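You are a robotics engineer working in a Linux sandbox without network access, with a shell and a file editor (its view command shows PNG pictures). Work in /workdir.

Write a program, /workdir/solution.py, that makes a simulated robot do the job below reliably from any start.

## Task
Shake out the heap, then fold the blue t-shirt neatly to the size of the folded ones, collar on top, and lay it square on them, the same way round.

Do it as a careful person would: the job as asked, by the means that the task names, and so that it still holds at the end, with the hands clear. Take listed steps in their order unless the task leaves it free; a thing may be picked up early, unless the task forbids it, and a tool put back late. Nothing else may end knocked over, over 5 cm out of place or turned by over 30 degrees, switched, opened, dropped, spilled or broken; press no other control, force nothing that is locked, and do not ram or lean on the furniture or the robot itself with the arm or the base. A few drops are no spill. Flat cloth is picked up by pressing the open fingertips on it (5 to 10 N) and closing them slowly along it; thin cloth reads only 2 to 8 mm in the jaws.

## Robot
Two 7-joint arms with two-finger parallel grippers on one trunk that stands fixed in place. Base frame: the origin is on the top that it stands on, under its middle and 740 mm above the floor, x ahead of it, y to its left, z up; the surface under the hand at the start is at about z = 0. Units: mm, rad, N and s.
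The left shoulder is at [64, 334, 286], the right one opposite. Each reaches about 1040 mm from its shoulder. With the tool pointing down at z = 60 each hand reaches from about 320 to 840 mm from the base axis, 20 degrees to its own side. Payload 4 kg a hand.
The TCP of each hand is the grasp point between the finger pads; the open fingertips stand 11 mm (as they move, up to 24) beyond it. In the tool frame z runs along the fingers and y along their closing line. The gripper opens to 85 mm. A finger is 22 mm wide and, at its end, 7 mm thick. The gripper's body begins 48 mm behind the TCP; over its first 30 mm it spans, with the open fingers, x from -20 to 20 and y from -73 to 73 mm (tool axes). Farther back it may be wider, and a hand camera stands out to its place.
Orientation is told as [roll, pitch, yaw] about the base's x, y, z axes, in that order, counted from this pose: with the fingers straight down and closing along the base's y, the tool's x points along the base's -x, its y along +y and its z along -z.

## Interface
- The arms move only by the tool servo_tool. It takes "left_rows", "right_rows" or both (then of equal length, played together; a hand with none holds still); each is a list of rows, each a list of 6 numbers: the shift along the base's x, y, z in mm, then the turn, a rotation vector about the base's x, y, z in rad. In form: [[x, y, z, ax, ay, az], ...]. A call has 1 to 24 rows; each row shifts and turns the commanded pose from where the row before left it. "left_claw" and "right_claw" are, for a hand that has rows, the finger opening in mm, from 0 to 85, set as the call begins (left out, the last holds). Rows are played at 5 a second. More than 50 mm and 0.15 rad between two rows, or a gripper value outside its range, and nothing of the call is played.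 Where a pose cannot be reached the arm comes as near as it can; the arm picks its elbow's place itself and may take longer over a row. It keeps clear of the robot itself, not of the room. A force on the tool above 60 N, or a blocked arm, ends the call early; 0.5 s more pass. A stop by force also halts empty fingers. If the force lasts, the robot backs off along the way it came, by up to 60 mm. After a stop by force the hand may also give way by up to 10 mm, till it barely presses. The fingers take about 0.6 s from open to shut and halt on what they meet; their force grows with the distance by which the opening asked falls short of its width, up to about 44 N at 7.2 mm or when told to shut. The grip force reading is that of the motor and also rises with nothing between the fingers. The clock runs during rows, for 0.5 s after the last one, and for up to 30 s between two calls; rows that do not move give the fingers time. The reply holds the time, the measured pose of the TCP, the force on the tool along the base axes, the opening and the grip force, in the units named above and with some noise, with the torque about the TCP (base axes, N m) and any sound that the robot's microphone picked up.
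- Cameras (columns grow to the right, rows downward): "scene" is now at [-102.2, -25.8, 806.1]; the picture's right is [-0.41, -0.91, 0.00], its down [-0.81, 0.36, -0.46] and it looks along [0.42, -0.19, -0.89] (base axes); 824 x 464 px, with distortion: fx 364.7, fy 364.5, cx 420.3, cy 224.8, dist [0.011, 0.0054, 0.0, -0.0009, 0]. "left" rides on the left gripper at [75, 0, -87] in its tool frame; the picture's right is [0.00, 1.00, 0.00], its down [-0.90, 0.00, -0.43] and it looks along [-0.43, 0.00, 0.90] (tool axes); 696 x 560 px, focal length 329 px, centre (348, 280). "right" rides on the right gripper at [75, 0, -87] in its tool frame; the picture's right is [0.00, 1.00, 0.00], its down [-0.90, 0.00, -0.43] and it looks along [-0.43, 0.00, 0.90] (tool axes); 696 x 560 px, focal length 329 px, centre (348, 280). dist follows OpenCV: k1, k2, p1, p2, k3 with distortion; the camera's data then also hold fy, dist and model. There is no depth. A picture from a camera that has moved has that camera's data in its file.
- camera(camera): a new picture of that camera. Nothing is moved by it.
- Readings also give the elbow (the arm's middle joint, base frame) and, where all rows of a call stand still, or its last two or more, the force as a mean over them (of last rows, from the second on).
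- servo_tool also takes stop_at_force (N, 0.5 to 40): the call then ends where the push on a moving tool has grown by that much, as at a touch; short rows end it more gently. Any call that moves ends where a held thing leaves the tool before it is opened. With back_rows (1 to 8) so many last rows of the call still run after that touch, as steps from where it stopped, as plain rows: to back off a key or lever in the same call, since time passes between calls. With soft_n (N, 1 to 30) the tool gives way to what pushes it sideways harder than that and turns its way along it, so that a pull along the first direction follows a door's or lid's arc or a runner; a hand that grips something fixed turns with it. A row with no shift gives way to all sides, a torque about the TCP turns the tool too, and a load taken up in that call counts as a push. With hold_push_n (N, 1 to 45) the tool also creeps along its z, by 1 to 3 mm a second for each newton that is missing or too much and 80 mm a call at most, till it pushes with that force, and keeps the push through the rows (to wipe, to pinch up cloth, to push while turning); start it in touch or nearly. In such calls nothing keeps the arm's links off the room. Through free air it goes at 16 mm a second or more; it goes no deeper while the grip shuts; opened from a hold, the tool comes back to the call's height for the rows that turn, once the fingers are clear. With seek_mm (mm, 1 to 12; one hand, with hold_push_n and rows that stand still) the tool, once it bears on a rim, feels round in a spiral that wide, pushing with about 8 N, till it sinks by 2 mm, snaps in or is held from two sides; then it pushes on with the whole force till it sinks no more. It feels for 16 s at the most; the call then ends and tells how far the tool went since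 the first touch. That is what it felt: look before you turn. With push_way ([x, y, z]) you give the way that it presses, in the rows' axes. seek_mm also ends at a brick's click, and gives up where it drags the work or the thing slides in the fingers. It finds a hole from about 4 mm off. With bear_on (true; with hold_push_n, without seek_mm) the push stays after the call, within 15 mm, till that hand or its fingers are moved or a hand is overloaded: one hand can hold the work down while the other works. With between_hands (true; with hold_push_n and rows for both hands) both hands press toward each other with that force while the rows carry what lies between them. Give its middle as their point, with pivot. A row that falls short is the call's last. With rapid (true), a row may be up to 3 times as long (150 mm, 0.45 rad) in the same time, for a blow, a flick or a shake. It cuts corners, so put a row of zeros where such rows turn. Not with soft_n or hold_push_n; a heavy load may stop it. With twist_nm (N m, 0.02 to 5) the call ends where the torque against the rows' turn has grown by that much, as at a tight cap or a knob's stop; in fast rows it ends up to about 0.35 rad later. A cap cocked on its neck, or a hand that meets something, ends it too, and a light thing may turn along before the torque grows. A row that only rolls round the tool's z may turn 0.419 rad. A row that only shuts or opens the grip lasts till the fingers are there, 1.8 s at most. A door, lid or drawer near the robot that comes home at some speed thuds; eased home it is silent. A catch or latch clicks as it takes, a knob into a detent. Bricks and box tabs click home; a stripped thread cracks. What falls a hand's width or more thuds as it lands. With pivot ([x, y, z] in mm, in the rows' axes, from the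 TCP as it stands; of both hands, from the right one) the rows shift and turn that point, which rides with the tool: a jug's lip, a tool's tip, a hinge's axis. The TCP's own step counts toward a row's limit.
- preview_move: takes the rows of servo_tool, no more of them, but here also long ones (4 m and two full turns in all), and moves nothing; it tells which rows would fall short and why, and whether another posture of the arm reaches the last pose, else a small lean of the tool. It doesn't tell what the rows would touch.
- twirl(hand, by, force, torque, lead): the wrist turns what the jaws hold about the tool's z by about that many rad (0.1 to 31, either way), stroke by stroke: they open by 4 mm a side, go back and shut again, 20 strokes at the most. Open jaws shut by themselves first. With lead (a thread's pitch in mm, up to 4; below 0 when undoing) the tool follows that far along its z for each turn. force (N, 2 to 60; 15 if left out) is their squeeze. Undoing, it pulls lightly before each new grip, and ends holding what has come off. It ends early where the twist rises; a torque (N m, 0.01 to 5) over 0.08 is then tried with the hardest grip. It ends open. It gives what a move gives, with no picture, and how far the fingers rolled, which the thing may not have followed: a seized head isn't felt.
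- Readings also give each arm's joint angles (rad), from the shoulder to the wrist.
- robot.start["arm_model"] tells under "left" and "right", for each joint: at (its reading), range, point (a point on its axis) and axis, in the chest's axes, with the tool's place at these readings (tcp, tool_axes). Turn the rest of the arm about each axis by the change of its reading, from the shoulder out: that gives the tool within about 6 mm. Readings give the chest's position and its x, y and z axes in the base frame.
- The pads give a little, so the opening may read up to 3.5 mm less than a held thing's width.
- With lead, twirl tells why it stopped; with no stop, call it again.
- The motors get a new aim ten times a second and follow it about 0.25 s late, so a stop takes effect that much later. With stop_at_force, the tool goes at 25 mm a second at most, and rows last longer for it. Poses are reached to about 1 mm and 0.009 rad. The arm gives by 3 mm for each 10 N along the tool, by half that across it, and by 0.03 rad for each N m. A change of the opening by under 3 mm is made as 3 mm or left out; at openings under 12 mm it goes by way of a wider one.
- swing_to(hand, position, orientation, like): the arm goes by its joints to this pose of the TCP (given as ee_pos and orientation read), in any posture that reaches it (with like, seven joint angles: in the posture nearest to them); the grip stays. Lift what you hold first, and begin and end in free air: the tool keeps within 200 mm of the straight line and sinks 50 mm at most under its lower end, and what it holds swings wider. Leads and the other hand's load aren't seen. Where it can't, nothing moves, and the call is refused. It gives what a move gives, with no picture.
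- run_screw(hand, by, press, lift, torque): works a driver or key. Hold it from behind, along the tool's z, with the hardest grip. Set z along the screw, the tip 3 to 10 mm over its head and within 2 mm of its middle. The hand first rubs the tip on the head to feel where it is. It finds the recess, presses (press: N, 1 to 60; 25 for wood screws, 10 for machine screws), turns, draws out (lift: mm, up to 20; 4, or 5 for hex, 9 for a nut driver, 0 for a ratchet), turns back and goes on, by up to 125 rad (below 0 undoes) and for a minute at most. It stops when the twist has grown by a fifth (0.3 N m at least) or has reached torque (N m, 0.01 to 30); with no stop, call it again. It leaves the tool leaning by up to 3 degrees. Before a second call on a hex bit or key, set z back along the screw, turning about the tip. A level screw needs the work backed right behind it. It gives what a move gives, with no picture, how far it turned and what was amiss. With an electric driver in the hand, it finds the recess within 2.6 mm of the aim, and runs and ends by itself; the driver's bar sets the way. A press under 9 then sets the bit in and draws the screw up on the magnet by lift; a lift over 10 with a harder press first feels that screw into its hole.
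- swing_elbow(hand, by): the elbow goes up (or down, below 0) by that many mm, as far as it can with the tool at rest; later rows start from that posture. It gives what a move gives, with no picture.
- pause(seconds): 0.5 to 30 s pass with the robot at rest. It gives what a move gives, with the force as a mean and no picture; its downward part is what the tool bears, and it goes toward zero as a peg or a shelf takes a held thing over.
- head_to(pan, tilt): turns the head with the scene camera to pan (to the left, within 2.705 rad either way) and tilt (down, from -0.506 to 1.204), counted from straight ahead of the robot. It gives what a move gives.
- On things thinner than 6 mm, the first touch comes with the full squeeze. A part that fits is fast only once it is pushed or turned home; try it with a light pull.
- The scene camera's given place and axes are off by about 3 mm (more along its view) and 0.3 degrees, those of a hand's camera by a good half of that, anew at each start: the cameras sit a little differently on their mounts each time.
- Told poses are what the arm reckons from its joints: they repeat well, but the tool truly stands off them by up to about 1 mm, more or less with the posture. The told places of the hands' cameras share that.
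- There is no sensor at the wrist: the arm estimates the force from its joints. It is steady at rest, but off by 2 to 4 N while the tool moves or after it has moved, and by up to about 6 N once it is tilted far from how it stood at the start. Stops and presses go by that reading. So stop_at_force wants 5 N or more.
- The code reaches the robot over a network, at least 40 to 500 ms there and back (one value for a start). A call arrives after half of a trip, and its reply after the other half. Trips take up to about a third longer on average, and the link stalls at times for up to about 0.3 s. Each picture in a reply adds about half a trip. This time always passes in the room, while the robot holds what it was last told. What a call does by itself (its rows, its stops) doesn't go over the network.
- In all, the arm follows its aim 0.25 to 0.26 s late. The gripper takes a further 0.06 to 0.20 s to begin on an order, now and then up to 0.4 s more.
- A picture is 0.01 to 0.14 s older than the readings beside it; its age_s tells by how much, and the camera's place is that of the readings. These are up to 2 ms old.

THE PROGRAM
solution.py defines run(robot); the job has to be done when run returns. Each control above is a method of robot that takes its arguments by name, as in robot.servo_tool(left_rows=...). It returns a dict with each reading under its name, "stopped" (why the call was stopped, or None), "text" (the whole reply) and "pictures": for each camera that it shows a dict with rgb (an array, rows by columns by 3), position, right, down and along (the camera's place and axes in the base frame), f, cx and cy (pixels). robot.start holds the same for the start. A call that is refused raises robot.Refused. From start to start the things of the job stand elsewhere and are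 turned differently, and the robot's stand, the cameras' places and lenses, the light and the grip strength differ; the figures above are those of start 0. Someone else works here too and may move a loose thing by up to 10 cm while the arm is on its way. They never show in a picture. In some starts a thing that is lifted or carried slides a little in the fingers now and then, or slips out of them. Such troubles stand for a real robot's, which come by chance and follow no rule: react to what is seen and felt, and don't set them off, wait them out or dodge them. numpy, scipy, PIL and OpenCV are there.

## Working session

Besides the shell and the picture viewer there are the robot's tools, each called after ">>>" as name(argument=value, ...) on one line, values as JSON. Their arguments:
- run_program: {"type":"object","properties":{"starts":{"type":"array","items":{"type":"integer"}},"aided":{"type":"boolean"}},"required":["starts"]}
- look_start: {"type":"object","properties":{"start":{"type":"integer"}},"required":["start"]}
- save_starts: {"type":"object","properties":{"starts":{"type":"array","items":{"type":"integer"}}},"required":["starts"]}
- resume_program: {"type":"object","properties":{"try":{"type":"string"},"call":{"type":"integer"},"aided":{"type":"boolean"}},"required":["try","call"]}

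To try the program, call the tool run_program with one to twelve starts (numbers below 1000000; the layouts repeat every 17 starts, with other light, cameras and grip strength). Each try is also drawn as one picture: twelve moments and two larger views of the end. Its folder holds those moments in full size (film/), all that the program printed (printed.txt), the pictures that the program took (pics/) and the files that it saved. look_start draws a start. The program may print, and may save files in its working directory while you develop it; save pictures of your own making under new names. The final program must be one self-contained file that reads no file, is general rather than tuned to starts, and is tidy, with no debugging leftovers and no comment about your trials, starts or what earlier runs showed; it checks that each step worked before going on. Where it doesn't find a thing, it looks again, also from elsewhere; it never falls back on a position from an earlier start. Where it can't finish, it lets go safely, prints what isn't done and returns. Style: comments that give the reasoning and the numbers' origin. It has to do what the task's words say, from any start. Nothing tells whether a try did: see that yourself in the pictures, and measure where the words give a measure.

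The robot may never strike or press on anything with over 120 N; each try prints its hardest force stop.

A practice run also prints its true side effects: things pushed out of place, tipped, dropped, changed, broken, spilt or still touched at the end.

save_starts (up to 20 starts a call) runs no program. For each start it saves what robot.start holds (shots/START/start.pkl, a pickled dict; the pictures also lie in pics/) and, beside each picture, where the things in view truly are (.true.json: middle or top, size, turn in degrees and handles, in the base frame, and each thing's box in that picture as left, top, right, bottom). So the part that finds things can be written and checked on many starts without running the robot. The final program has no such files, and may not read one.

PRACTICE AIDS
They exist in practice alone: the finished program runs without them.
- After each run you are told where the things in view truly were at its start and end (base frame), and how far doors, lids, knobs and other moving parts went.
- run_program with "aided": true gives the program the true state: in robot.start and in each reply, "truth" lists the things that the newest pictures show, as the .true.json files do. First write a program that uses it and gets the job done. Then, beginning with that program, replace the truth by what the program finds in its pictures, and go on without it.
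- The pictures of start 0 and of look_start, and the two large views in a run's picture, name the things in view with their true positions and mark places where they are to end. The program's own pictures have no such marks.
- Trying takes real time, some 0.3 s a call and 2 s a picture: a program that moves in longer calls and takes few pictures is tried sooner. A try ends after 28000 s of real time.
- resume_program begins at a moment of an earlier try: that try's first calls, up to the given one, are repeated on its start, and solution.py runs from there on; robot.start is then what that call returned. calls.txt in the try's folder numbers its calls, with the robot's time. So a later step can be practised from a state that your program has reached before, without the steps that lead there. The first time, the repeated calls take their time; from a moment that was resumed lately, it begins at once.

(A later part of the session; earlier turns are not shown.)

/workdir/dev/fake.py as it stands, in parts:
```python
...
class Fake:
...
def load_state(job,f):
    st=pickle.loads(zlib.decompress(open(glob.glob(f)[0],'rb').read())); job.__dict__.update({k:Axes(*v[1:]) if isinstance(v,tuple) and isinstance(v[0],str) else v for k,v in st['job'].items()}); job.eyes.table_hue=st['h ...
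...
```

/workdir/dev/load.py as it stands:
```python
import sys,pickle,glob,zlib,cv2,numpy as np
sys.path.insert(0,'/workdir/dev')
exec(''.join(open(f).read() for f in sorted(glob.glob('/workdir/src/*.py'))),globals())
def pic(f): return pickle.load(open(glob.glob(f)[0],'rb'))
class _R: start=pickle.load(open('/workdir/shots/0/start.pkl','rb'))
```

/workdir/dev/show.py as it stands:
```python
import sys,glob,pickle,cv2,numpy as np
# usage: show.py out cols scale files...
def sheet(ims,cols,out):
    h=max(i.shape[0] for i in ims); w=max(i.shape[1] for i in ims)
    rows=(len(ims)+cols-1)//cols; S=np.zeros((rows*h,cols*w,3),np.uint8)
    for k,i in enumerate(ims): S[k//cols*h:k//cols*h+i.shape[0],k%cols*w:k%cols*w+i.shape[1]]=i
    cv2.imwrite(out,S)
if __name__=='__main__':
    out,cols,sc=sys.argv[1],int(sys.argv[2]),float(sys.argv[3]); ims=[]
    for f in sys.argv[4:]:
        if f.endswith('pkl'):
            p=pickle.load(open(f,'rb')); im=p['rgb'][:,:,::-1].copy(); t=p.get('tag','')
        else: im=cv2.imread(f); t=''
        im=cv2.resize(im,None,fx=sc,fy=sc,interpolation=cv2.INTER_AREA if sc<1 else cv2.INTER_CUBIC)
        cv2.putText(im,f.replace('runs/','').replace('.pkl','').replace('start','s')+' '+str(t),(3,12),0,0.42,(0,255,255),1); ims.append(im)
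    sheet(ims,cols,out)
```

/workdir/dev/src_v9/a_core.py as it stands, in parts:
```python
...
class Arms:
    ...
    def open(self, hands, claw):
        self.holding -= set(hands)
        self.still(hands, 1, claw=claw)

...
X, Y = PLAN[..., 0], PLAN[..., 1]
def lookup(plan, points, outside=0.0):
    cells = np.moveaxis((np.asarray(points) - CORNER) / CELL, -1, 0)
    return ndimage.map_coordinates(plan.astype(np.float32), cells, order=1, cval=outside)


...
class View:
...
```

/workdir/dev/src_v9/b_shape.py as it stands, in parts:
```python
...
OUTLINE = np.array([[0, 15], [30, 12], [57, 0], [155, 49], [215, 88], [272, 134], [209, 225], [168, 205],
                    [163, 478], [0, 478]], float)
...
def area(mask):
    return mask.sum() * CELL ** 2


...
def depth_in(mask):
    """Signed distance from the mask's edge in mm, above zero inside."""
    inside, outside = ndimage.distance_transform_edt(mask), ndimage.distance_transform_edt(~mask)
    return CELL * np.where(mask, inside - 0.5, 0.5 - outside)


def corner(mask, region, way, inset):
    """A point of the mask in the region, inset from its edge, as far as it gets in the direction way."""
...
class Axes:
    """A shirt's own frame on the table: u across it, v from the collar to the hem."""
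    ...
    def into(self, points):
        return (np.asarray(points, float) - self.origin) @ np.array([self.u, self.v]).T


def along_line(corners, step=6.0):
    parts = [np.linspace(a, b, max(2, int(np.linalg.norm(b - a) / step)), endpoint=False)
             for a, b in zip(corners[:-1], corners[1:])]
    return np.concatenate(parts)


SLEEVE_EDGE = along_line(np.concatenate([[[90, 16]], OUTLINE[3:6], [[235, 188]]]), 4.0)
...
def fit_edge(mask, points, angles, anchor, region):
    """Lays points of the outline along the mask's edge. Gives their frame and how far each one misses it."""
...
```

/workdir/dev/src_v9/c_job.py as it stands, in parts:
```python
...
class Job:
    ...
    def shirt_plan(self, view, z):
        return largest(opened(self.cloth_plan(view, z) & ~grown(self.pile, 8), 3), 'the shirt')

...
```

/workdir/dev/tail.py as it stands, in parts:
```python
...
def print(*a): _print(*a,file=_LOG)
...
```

```bash
cd /workdir && cat dev/pick.py; F=$(python3 dev/pick.py 037 take_sleeve scene); echo $F | wc -w; BOX=150,600,-450,170 Z=3 GAIN=1.4 python3 dev/top.py /tmp/a.png 5 1.9 $F
```

```text
import sys,glob,pickle
# pick.py run tag [camera] -> files
run,tags=sys.argv[1],sys.argv[2].split(','); cam=sys.argv[3] if len(sys.argv)>3 else 'scene'
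for d in sorted(glob.glob(f'/workdir/runs/{run}*'),key=lambda d:int(d.split('start')[1])):
    for f in sorted(glob.glob(d+f'/p*_{cam}.pkl')):
        if pickle.load(open(f,'rb'))['tag'] in tags: print(f.replace('/workdir/',''))
23
```

View /tmp/a.png

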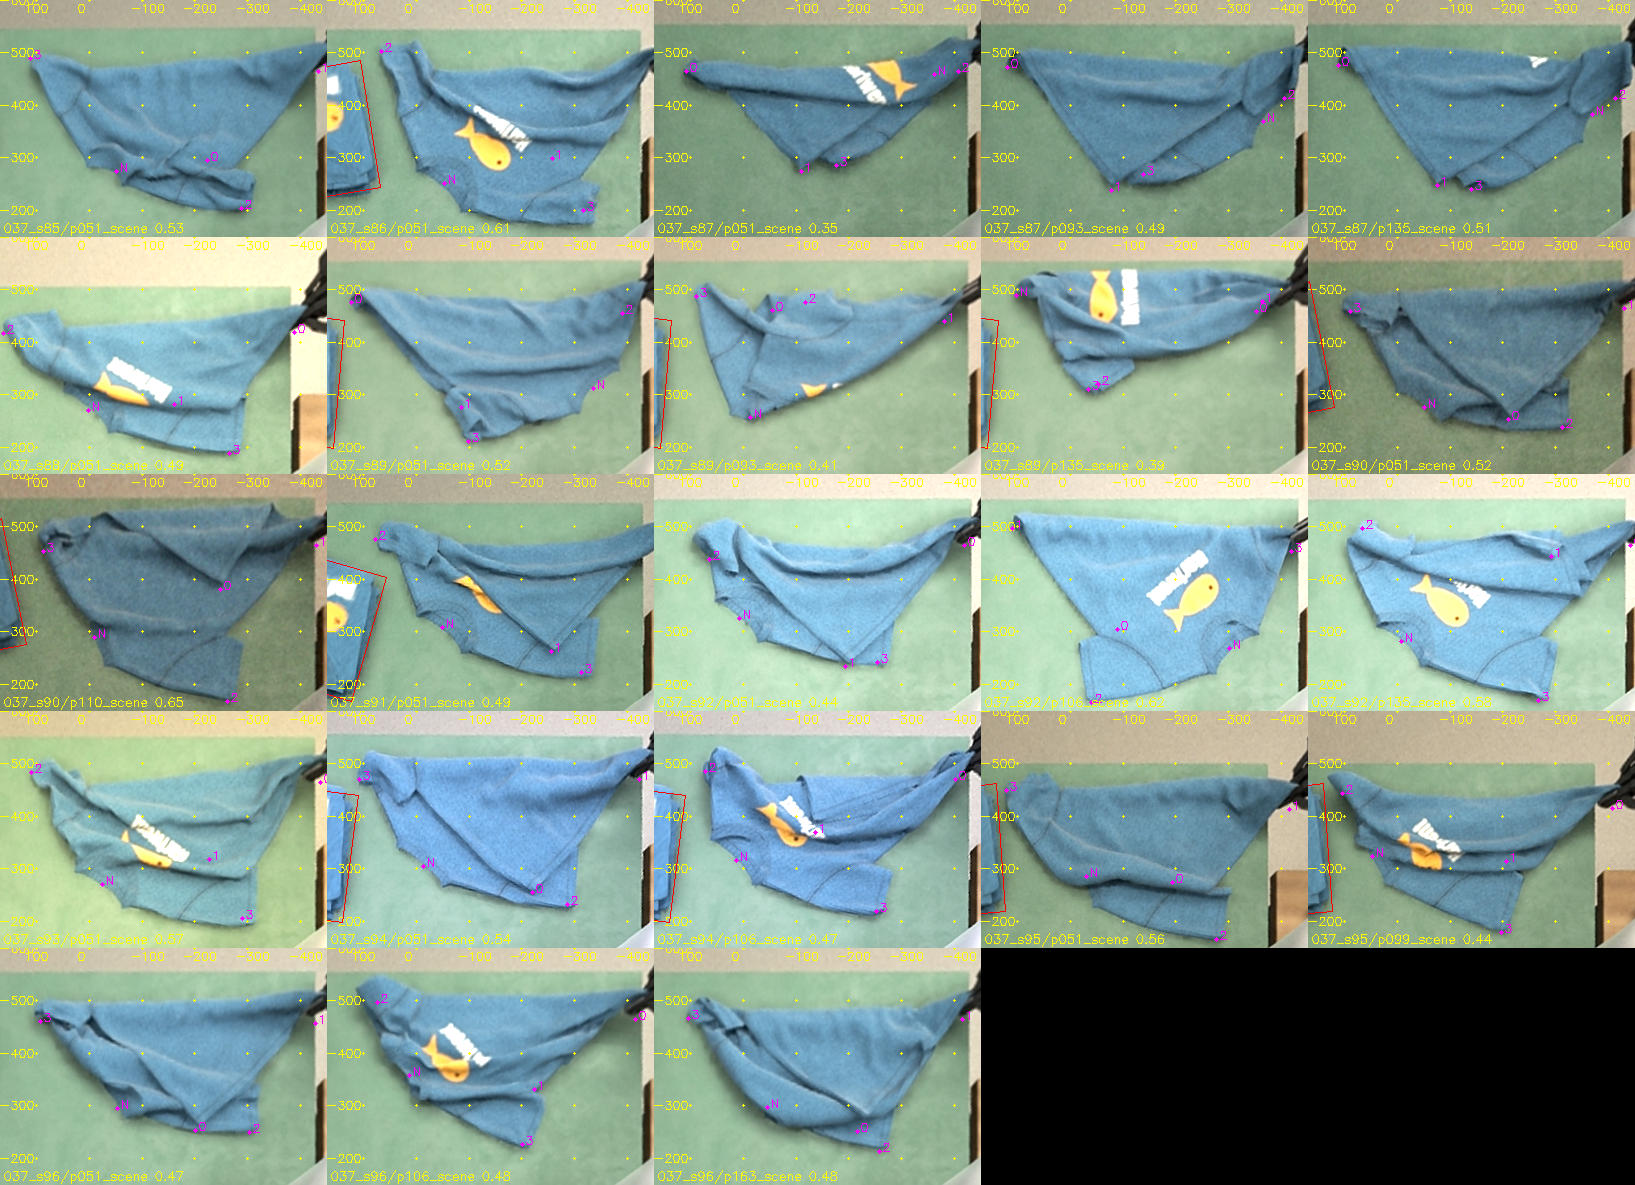

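```bash
cd /workdir && cat > dev/neck.py <<'E'
exec(open('dev/fake.py').read())
import re,sys
NECK=along_line(np.array([[-80,12],[-57,0],[-30,12],[0,15],[30,12],[57,0],[80,12]],float),3.0)
def neck_shift(mask,axes):
    shifts=np.moveaxis(np.mgrid[-50:51:2,-24:25:2],0,-1).reshape(-1,2)
    miss=np.minimum(np.abs(lookup(depth_in(mask),axes.out(shifts[:,None]+NECK),-99)),10).mean(1)
    return shifts[miss.argmin()],miss.min()
E=[]
for d in sorted(sum((glob.glob('runs/'+r+'*') for r in sys.argv[1:]),[])):
    for sf in sorted(glob.glob(d+'/s*_fold_half.st')):
        n=int(sf.split('/s')[-1][:3]); job=Job(Fake()); st=load_state(job,sf); ax=Axes(*st['args'][0][1:])
        P={int(f.split('/p')[-1][:3]):f for f in glob.glob(d+'/p*_scene.pkl')}
        tags={k:pic(P[k])['tag'] for k in sorted(P) if n-30<k<n}
        out=[]
        for p,z in ((pic(P[max(k for k in tags if tags[k]=='pull_straight')]),4),(pic(P[min(k for k in P if k>n)]),10)):
            v=View(p,job.eyes.table_hue['scene'],job.eyes.shift['scene']); m=job.shirt_plan(v,z)
            s,miss=neck_shift(m,ax); t=ax.into(p['truth']['neck'][:2]); out+=[s,round(float(miss),1),t.round()]; E.append(s[0]-t[0])
        print(d[5:],*out)
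E=np.array(E).reshape(-1,2); print(E.mean(0),E.std(0))
E
python3 dev/neck.py 028 029 033 037
```

```text
028_start46 [-12  -2] 2.3 [-11.   6.] [-10   4] 2.1 [-7. 11.]
028_start47 [4 4] 2.8 [-12.  16.] [4 8] 3.3 [-11.  18.]
028_start53 [ 0 -6] 3.7 [-3. 10.] [2 0] 4.4 [-5. 12.]
028_start54 [-48  -2] 3.4 [-36.   8.] [-40   2] 3.1 [-25.  10.]
028_start55 [ 6 -6] 2.5 [2. 5.] [-18   2] 3.1 [-9. 12.]
028_start58 [ 0 -2] 1.8 [-11.   8.] [12  2] 2.4 [ 2. 13.]
028_start59 [4 0] 2.8 [-2. 10.] [-8  0] 1.7 [-12.  10.]
029_start63 [2 0] 1.3 [ 2. 13.] [6 6] 1.9 [ 9. 21.]
029_start64 [-4  0] 1.4 [-6. 12.] [6 6] 2.5 [ 2. 17.]
029_start65 [24 -4] 3.4 [17. 12.] [26  0] 3.5 [19. 15.]
029_start67 [-4  2] 2.3 [-9.  9.] [0 0] 3.7 [-8.  8.]
029_start68 [2 0] 2.2 [-10.  11.] [-14  -2] 2.8 [-15.   9.]
029_start69 [-6  6] 1.4 [-15.  10.] [ 0 10] 1.8 [-6. 15.]
029_start70 [ 6 -4] 3.1 [-1.  5.] [16 -2] 3.2 [7. 6.]
033_start75 [-4  0] 2.3 [-8. 13.] [6 8] 2.8 [-5. 22.]
033_start79 [ 2 -2] 2.3 [-0.  7.] [4 6] 2.8 [-3. 14.]
033_start82 [-2  0] 2.3 [-6.  9.] [0 6] 2.8 [ 0. 14.]
037_start85 [-2  6] 2.0 [-6. 21.] [-6 10] 2.3 [-6. 23.]
037_start86 [0 2] 2.6 [-6.  9.] [8 6] 2.7 [ 4. 13.]
037_start88 [-4  0] 2.2 [-6.  8.] [ 8 10] 2.6 [ 0. 16.]
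037_start90 [-26   0] 2.0 [-29.  11.] [-14  10] 2.2 [-15.  19.]
037_start93 [ 4 -4] 1.7 [2. 7.] [4 8] 2.0 [ 5. 19.]
037_start95 [-18   6] 1.0 [-22.  17.] [-16  12] 1.8 [-16.  23.]
[4.4 3.1] [5.1 6.6]
```

```bash
cd /workdir && cat > dev/diag.py <<'E'
exec(open('dev/fake.py').read())
import re,sys
for d in sorted(sum((glob.glob('runs/'+r+'*') for r in sys.argv[1:]),[])):
    for sf in sorted(glob.glob(d+'/s*_take_sleeve.st')):
        n=int(sf.split('/s')[-1][:3]); job=Job(Fake()); st=load_state(job,sf)
        P={int(f.split('/p')[-1][:3]):f for f in glob.glob(d+'/p*_scene.pkl')}
        p=pic(P[min(k for k in P if k>n)]); v=View(p,job.eyes.table_hue['scene'],job.eyes.shift['scene']); m=job.shirt_plan(v,4)
        axes, misses = fit_edge(m, SLEEVE_EDGE * [-1, 1], 90 - np.arange(15, 72, 4), OUTLINE[5] * [-1, 1], X < X[m].min() + 50)
        C=np.array(p['truth']['own_corners']); r=np.argmin(np.linalg.norm(C[:,:2]-st['aim']['right'][0][:2],axis=1))
        tip=axes.out(OUTLINE[5]*[-1,1]); e=np.linalg.norm(C[2:,:2]-tip,axis=1).min()
        print(d[5:],'right holds','hem   ' if r<2 else 'sleeve','miss %.1f angle %.0f area %.0f tip err %.0f'%(np.minimum(np.abs(misses),15).mean(),90-np.degrees(axes.angle),area(m),e),'left end',corner(m,X>0,[0.3,1],10).round())
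E
python3 dev/diag.py 029 033 037
```

```text
029_start62 right holds hem    miss 1.6 angle 43 area 90564 tip err 11 left end [478.  89.]
029_start63 right holds sleeve miss 3.9 angle 19 area 104832 tip err 247 left end [475.  95.]
029_start63 right holds hem    miss 0.8 angle 50 area 89280 tip err 10 left end [470. 103.]
029_start64 right holds hem    miss 1.1 angle 34 area 78968 tip err 26 left end [453. 108.]
029_start65 right holds hem    miss 1.0 angle 44 area 106536 tip err 16 left end [473.  99.]
029_start66 right holds sleeve miss 5.2 angle 74 area 71272 tip err 47 left end [468.  79.]
029_start66 right holds hem    miss 1.3 angle 77 area 85744 tip err 12 left end [458. 100.]
029_start66 right holds sleeve miss 6.7 angle 64 area 65308 tip err 224 left end [516.  78.]
029_start67 right holds hem    miss 0.9 angle 45 area 109916 tip err 20 left end [505.  73.]
029_start68 right holds hem    miss 1.1 angle 45 area 107664 tip err 16 left end [468.  95.]
029_start69 right holds hem    miss 1.3 angle 43 area 103588 tip err 19 left end [474.  39.]
029_start70 right holds hem    miss 0.8 angle 42 area 114620 tip err 15 left end [516.  78.]
029_start72 right holds sleeve miss 5.0 angle 92 area 88088 tip err 15 left end [457.  91.]
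029_start72 right holds hem    miss 0.8 angle 55 area 102500 tip err 15 left end [480.  79.]
029_start73 right holds hem    miss 1.2 angle 43 area 93864 tip err 15 left end [470.  82.]
033_start71 right holds hem    miss 2.9 angle 43 area 67800 tip err 20 left end [446. 147.]
033_start71 right holds sleeve miss 5.7 angle 23 area 80872 tip err 170 left end [446. 145.]
033_start71 right holds sleeve miss 4.9 angle 21 area 75220 tip err 154 left end [440. 127.]
033_start74 right holds hem    miss 1.0 angle 48 area 82812 tip err 19 left end [503.  38.]
033_start74 right holds hem    miss 1.7 angle 59 area 86548 tip err 16 left end [534.  29.]
033_start75 right holds hem    miss 1.4 angle 38 area 101992 tip err 28 left end [472.  78.]
033_start76 right holds hem    miss 1.2 angle 51 area 96608 tip err 20 left end [504.  78.]
033_start77 right holds hem    miss 1.3 angle 39 area 93076 tip err 16 left end [478.  80.]
033_start77 right holds hem    miss 1.4 angle 50 area 86912 tip err 18 left end [436. 111.]
033_start78 right holds sleeve miss 4.7 angle 27 area 82368 tip err 177 left end [395. 117.]
033_start78 right holds hem    miss 1.0 angle 38 area 79440 tip err 15 left end [410.  91.]
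033_start78 right holds hem    miss 1.0 angle 37 area 83880 tip err 13 left end [422. 119.]
033_start79 right holds hem    miss 1.1 angle 47 area 95092 tip err 12 left end [458.  76.]
033_start80 right holds sleeve miss 4.0 angle 12 area 113788 tip err 217 left end [489.  99.]
033_start80 right holds hem    miss 1.0 angle 53 area 90464 tip err 11 left end [476.  83.]
033_start81 right holds hem    miss 0.8 angle 46 area 105164 tip err 18 left end [493. 103.]
033_start82 right holds hem    miss 1.0 angle 45 area 105688 tip err 17 left end [468.  88.]
033_start83 right holds sleeve miss 4.4 angle 21 area 109660 tip err 201 left end [485. 109.]
033_start83 right holds hem    miss 1.0 angle 57 area 88100 tip err 7 left end [537.  77.]
033_start84 right holds hem    miss 1.5 angle 46 area 85012 tip err 19 left end [489.  66.]
033_start84 right holds hem    miss 1.6 angle 46 area 88900 tip err 21 left end [509.  61.]
037_start85 right holds hem    miss 1.7 angle 44 area 103780 tip err 16 left end [478.  97.]
037_start86 right holds hem    miss 0.8 angle 37 area 109848 tip err 31 left end [504.  47.]
037_start87 right holds sleeve miss 2.6 angle 80 area 57740 tip err 55 left end [465.  89.]
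037_start87 right holds sleeve miss 4.6 angle 25 area 90188 tip err 150 left end [486.  93.]
037_start87 right holds sleeve miss 2.5 angle 87 area 96368 tip err 51 left end [491.  91.]
037_start88 right holds hem    miss 0.8 angle 43 area 91888 tip err 22 left end [427. 147.]
037_start89 right holds sleeve miss 4.6 angle 17 area 96216 tip err 197 left end [475. 103.]
037_start89 right holds hem    miss 10.0 angle 63 area 71592 tip err 211 left end [487.  72.]
037_start89 right holds hem    miss 9.0 angle 68 area 61740 tip err 51 left end [500.  79.]
037_start90 right holds hem    miss 1.5 angle 39 area 99168 tip err 17 left end [468.  87.]
037_start90 right holds hem    miss 1.0 angle 48 area 121036 tip err 15 left end [481.  78.]
037_start91 right holds hem    miss 1.4 angle 45 area 91312 tip err 17 left end [493.  60.]
037_start92 right holds hem    miss 1.0 angle 45 area 80632 tip err 20 left end [476.  81.]
037_start92 right holds sleeve miss 3.6 angle 19 area 118488 tip err 213 left end [504.  96.]
037_start92 right holds hem    miss 0.8 angle 48 area 106284 tip err 15 left end [463.  84.]
037_start93 right holds hem    miss 1.2 angle 42 area 105164 tip err 27 left end [484.  98.]
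037_start94 right holds hem    miss 1.1 angle 44 area 101484 tip err 10 left end [489.  98.]
037_start94 right holds hem    miss 1.2 angle 48 area 88760 tip err 13 left end [492.  63.]
037_start95 right holds hem    miss 0.9 angle 46 area 106724 tip err 12 left end [446. 106.]
037_start95 right holds hem    miss 0.8 angle 55 area 80124 tip err 12 left end [471. 111.]
037_start96 right holds hem    miss 1.7 angle 40 area 87572 tip err 14 left end [477.  89.]
037_start96 right holds hem    miss 1.2 angle 59 area 88784 tip err 18 left end [513.  97.]
037_start96 right holds hem    miss 1.8 angle 48 area 88704 tip err 12 left end [475.  89.]
```

```bash
cd /workdir && grep -l "pile moved" runs/*/log.txt; grep -h -A1 "hold_push_n': 6, 'push_way': \[0, 0, -1\]" runs/037_start85/log.txt | cut -c1-200 | head -30; grep -n "^#.*servo_tool" runs/037_start85/log.txt | sed -n '1,12p' | cut -c1-200; cat dev/stages.txt
```

```text
#53 servo_tool t 112.0 real 950 {'hold_push_n': 6, 'push_way': [0, 0, -1]} 3 
      l [209.3, -225.9, 28.3] F [-0.26, -0.31, 4.4] op 31.5 0.0 [1.6, 0.8, 0.2, 1.7, 0.2, 0.3, -0.8]
#54 servo_tool t 113.8 real 965 {'hold_push_n': 6, 'push_way': [0, 0, -1], 'left_claw': 0} 3 
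      l [209.5, -226.1, 28.1] F [-0.26, 1.02, 5.96] op 0.0 32.2 [1.6, 0.8, 0.2, 1.7, 0.2, 0.3, -0.8]
--
#75 servo_tool t 159.3 real 1471 {'hold_push_n': 6, 'push_way': [0, 0, -1]} 3 
      l [227.7, -37.0, 28.0] F [0.73, -1.0, 3.43] op 31.9 0.0 [0.7, 0.7, -0.3, 2.3, -0.1, -0.1, 0.7]
--
#76 servo_tool t 165.6 real 1534 {'hold_push_n': 6, 'push_way': [0, 0, -1], 'left_claw': 0, 'right_claw': 0} 3 
      l [228.0, -36.8, 27.7] F [-0.3, -1.02, 5.96] op 3.4 16.0 [0.7, 0.7, -0.3, 2.3, -0.1, -0.1, 0.7]
--
#93 servo_tool t 198.6 real 1776 {'hold_push_n': 6, 'push_way': [0, 0, -1]} 3 
      l [176.5, -26.8, 26.9] F [0.84, -0.04, 5.41] op 32.3 0.2 [1.1, 0.6, -0.2, 2.2, 0.4, 0.2, -0.0]
--
#94 servo_tool t 204.8 real 1828 {'hold_push_n': 6, 'push_way': [0, 0, -1], 'left_claw': 0, 'right_claw': 0} 3 
      l [176.7, -26.8, 27.5] F [-0.65, -0.3, 6.38] op 3.4 10.1 [1.1, 0.6, -0.2, 2.2, 0.4, 0.2, -0.0]
--
#105 servo_tool t 232.0 real 1918 {'hold_push_n': 6, 'push_way': [0, 0, -1]} 3 
      l [361.6, -360.7, 28.7] F [0.41, -0.76, 4.51] op 32.3 0.6 [1.0, 1.2, -0.3, 0.8, 0.2, 1.0, 0.3]
--
#106 servo_tool t 238.2 real 1975 {'hold_push_n': 6, 'push_way': [0, 0, -1], 'left_claw': 0, 'right_claw': 0} 3 
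      l [362.8, -360.4, 29.5] F [1.71, 0.23, 5.91] op 3.4 39.9 [1.0, 1.2, -0.3, 0.8, 0.2, 0.9, 0.3]
--
#122 servo_tool t 272.9 real 2123 {'hold_push_n': 6, 'push_way': [0, 0, -1]} 3 
      l [339.8, -105.3, 35.6] F [0.84, 1.23, 6.28] op 32.3 0.5 [1.5, 0.8, 0.4, 1.8, 0.4, 0.4, -1.6]
--
#123 servo_tool t 274.9 real 2152 {'hold_push_n': 6, 'push_way': [0, 0, -1], 'left_claw': 0, 'right_claw': 0} 3 
      l [340.3, -105.6, 37.3] F [1.6, 1.37, 5.54] op 5.7 39.4 [1.5, 0.8, 0.4, 1.8, 0.4, 0.4, -1.6]
15:#7 servo_tool t 23.4 real 21 {} 2 
19:#9 servo_tool t 25.5 real 24 {} 3 
27:#12 servo_tool t 29.4 real 29 {'right_claw': 50} 8 
29:#13 servo_tool t 31.2 real 35 {'right_claw': 50} 5 
31:#14 servo_tool t 37.1 real 90 {'right_claw': 0} 1 
33:#15 servo_tool t 38.9 real 109 {} 5 
35:#16 servo_tool t 42.7 real 147 {} 15 
38:#17 servo_tool t 46.3 real 184 {'rapid': True} 8 
44:#20 servo_tool t 50.4 real 227 {'left_claw': 85} 4 
48:#22 servo_tool t 52.6 real 250 {'left_claw': 85} 4 
55:#25 servo_tool t 55.3 real 275 {'left_claw': 85} 3 
60:#27 servo_tool t 58.1 real 300 {} 6 
survey measure_pile pick_up take_lowest hand_over lay_diagonal take_sleeve hold_side lay_side pull_straight turn_over take_near_side fold_side fold_half take_folded stack check_stack put_down
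```

```bash
cd /workdir && for f in runs/037_start*/log.txt runs/033_start*/log.txt; do grep -h "^pile\|^table" $f | cut -c1-190 | sed 's/np.float64//g; s/array//g' | head -2; done | head -60
```

```text
table 548.0 -428.0 {'scene': ([0., 0.])} fill [((0.92), ([380., 315.]), ([259.4, 228.3])), ((0.78), ([ 238.2, -215.6]), ([186.1, 191.2]))]
pile [382.  307.8] 9.462322235107422 214.10191345214844 242.76174926757812 31.0 0.9993513207342747 [ -9.1 155.6] 8908.0
table 550.0 -432.0 {'scene': ([ 6., -8.])} fill [((0.92), ([355.7, 191.1]), ([257.1, 225.3])), ((0.69), ([ 243. , -230.3]), ([160.3, 228.1]))]
pile [349. 193.] 8.130102157592773 214.4349822998047 241.6280975341797 34.0 0.999339034271833 [ -8.4 154.8] 8852.0
table 552.0 -432.0 {'scene': ([-2., -8.])} fill [((0.91), ([393.5, 298.1]), ([231., 260.])), ((0.77), ([ 243.7, -221.5]), ([183., 191.]))]
pile [388.5 298.7] -6.34018707275392 214.9242401123047 241.67311096191406 34.0 0.9991850776180462 [ -8.3 154.6] 8848.0
table 502.0 -384.0 {'scene': ([-4., -4.])} fill [((0.86), ([279., 391.]), ([230., 262.])), ((0.67), ([ 191. , -182.5]), ([164.9, 232.9]))]
pile [273. 386.] -1.4033418597069752e-14 212.0 242.0 36.0 0.9989703852679349 [-11.6 155.7] 8804.0
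table 550.0 -432.0 {'scene': ([-6., -8.])} fill [((0.92), ([330.9, 257. ]), ([227.4, 260.4])), ((0.77), ([ 238.6, -221.1]), ([186. , 190.2]))]
pile [331.3 252.1] -6.581947326660166 215.29043579101562 241.9860382080078 33.0 0.9985204617611497 [ -8.3 155.7] 8768.0
table 550.0 -432.0 {'scene': ([-4., -6.])} fill [((0.92), ([381.3, 252.1]), ([262.4, 225.9])), ((0.76), ([ 255.1, -209.8]), ([166.9, 250.5]))]
pile [379.5 252.5] 11.309932708740236 214.62872314453125 244.12379455566406 28.0 0.9990788274842627 [ -9.8 157. ] 8928.0
table 552.0 -428.0 {'scene': ([6., 0.])} fill [((0.92), ([322.9, 197.5]), ([228.4, 254.7])), ((0.68), ([ 244.7, -226.7]), ([162.9, 230.4]))]
pile [316.6 192.3] -17.102729797363274 214.41845703125 241.0630645751953 33.0 0.9986427032638966 [ -8.3 154.4] 8620.0
table 550.0 -432.0 {'scene': ([-4.,  0.])} fill [((0.91), ([333.8, 311.3]), ([234.3, 253.2])), ((0.67), ([ 238.1, -230.8]), ([166.6, 230.4]))]
pile [332.5 307.5] -12.994621276855476 215.21803283691406 241.5540771484375 33.0 0.9989815489596316 [ -8.4 155.6] 8752.0
table 550.0 -430.0 {'scene': ([-2., -2.])} fill [((0.92), ([326. , 323.8]), ([260.6, 227.1])), ((0.68), ([ 240. , -228.4]), ([162.4, 229.3]))]
pile [325.3 318.7] 11.309932708740236 214.23651123046875 242.1626739501953 34.0 0.9981572933532116 [ -8.9 155.5] 8756.0
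table 556.0 -428.0 {'scene': ([2., 0.])} fill [((0.91), ([346.2, 239.8]), ([229.4, 258.6])), ((0.76), ([ 261. , -203.8]), ([168.3, 250.1]))]
pile [333.6 230.9] -8.1301040649414 214.4349822998047 241.62811279296875 32.0 0.9991268152960298 [ -8.2 154.9] 8856.0
table 500.0 -380.0 {'scene': ([ 0., -6.])} fill [((0.93), ([340., 240.]), ([228., 252.])), ((0.77), ([ 193.1, -166.8]), ([186.1, 191.5]))]
pile [332.  235.7] 2.1610794067382812 214.94418334960938 241.00396728515625 34.0 0.999290857420272 [ -7.7 154.4] 8908.0
table 550.0 -428.0 {'scene': ([-6., -2.])} fill [((0.91), ([352.4, 311.4]), ([229.2, 258.4])), ((0.77), ([ 255.1, -207.1]), ([164.8, 248.7]))]
pile [347.1 308.2] -5.44033050537112 214.95022583007812 240.9459686279297 35.0 0.9994403129881301 [ -8.1 154.6] 8860.0
table 502.0 -382.0 {'scene': ([-2., -2.])} fill [((0.86), ([280., 391.]), ([226., 260.])), ((0.67), ([ 191.2, -180.9]), ([167.6, 231.9]))]
pile [278. 386.] -1.4033418597069752e-14 208.0 240.0 32.0 0.9845035497600085 [-12.3 154.3] 8872.0
table 552.0 -430.0 {'scene': ([ 10., -10.])} fill [((0.92), ([327.1, 188.2]), ([226.8, 251. ])), ((0.68), ([ 249.2, -231.3]), ([159.7, 226.4]))]
pile [317.7 191.7] -16.587341308593743 213.6621551513672 240.337158203125 38.0 0.9988020467327429 [ -8.8 154. ] 8792.0
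table 553.0 -430.0 {'scene': ([-7.,  4.])} fill [((0.91), ([337.6, 318.3]), ([233.6, 257.1])), ((0.68), ([ 242.5, -226.7]), ([162.2, 230.5]))]
pile [328.3 306.5] -12.528808593749986 214.63949584960938 241.4171905517578 35.0 0.9991904308458107 [ -8.1 154.5] 8872.0
table 552.0 -430.0 {'scene': ([ 0., -6.])} fill [((0.92), ([327. , 316.2]), ([257.7, 224.4])), ((0.68), ([ 245.3, -232.2]), ([158.4, 227.3]))]
pile [323.3 317.5] 11.309930801391602 215.02093505859375 242.5548858642578 35.0 0.9988705728532584 [ -8.4 155.7] 8836.0
table 552.0 -432.0 {'scene': ([-2., -4.])} fill [((0.91), ([337.7, 238.1]), ([232.2, 259.8])), ((0.76), ([ 254.3, -208.7]), ([166.9, 252.5]))]
pile [334.  234.7] -8.1301040649414 215.84918212890625 241.910888671875 35.0 0.9991852791345474 [ -8.2 155.5] 9012.0
table 500.0 -382.0 {'scene': ([ 2., -8.])} fill [((0.92), ([337., 239.]), ([230., 254.])), ((0.78), ([ 189.7, -168.5]), ([186.1, 191.2]))]
pile [336.8 236. ] 1.3971812725067136 213.49864196777344 239.73593139648438 36.0 0.9989141598842958 [ -7.  153.5] 8648.0
table 550.0 -430.0 {'scene': ([-10.,   2.])} fill [((0.91), ([352.1, 311.7]), ([228. , 259.9])), ((0.76), ([ 252.6, -206.2]), ([165.4, 249.5]))]
pile [349.9 305. ] -5.194427490234384 215.67254638671875 242.30650329589844 34.0 0.9990428913812223 [ -8.6 155.1] 8840.0
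table 550.0 -428.0 {'scene': ([ -2., -10.])} fill [((0.92), ([356., 244.]), ([228., 256.])), ((0.75), ([ 260.7, -222.1]), ([181. , 232.8]))]
pile [346.8 242.6] 1.123302698135376 214.93984985351562 240.07302856445312 34.0 0.9987774670565255 [ -7.2 155.1] 8800.0
table 546.0 -432.0 {'scene': ([ -2., -12.])} fill [((0.93), ([379., 292.]), ([228., 258.])), ((0.68), ([ 238.5, -232.3]), ([159.6, 227.9]))]
pile [376. 291.] -1.4033418597069752e-14 214.0 240.0 36.0 0.9993878671844895 [ -8.  154.8] 8964.0
table 548.0 -430.0 {'scene': ([-8., -4.])} fill [((0.92), ([338.8, 273.7]), ([225.9, 260.7])), ((0.77), ([ 239.9, -217. ]), ([184.6, 191.9]))]
pile [334. 269.] -1.4033418597069752e-14 210.0 244.0 38.0 0.9993250841317568 [-13.4 156.6] 8664.0
table 552.0 -428.0 {'scene': ([8., 2.])} fill [((0.91), ([332., 288.]), ([232.7, 254.2])), ((0.76), ([ 263.7, -218.1]), ([182.2, 233.9]))]
pile [320.6 282.1] -18.083442687988306 214.99557495117188 241.3057098388672 31.0 0.9994060396337918 [ -8.6 154.6] 8812.0
table 554.0 -432.0 {'scene': ([12., -6.])} fill [((0.91), ([339.6, 201.8]), ([228.4, 256.2])), ((0.68), ([ 246.9, -232.4]), ([163.8, 230.5]))]
pile [326.9 203.7] -9.46232604980471 214.75949096679688 242.76174926757812 39.0 0.9975540667084152 [ -8.9 155.9] 8868.0
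```

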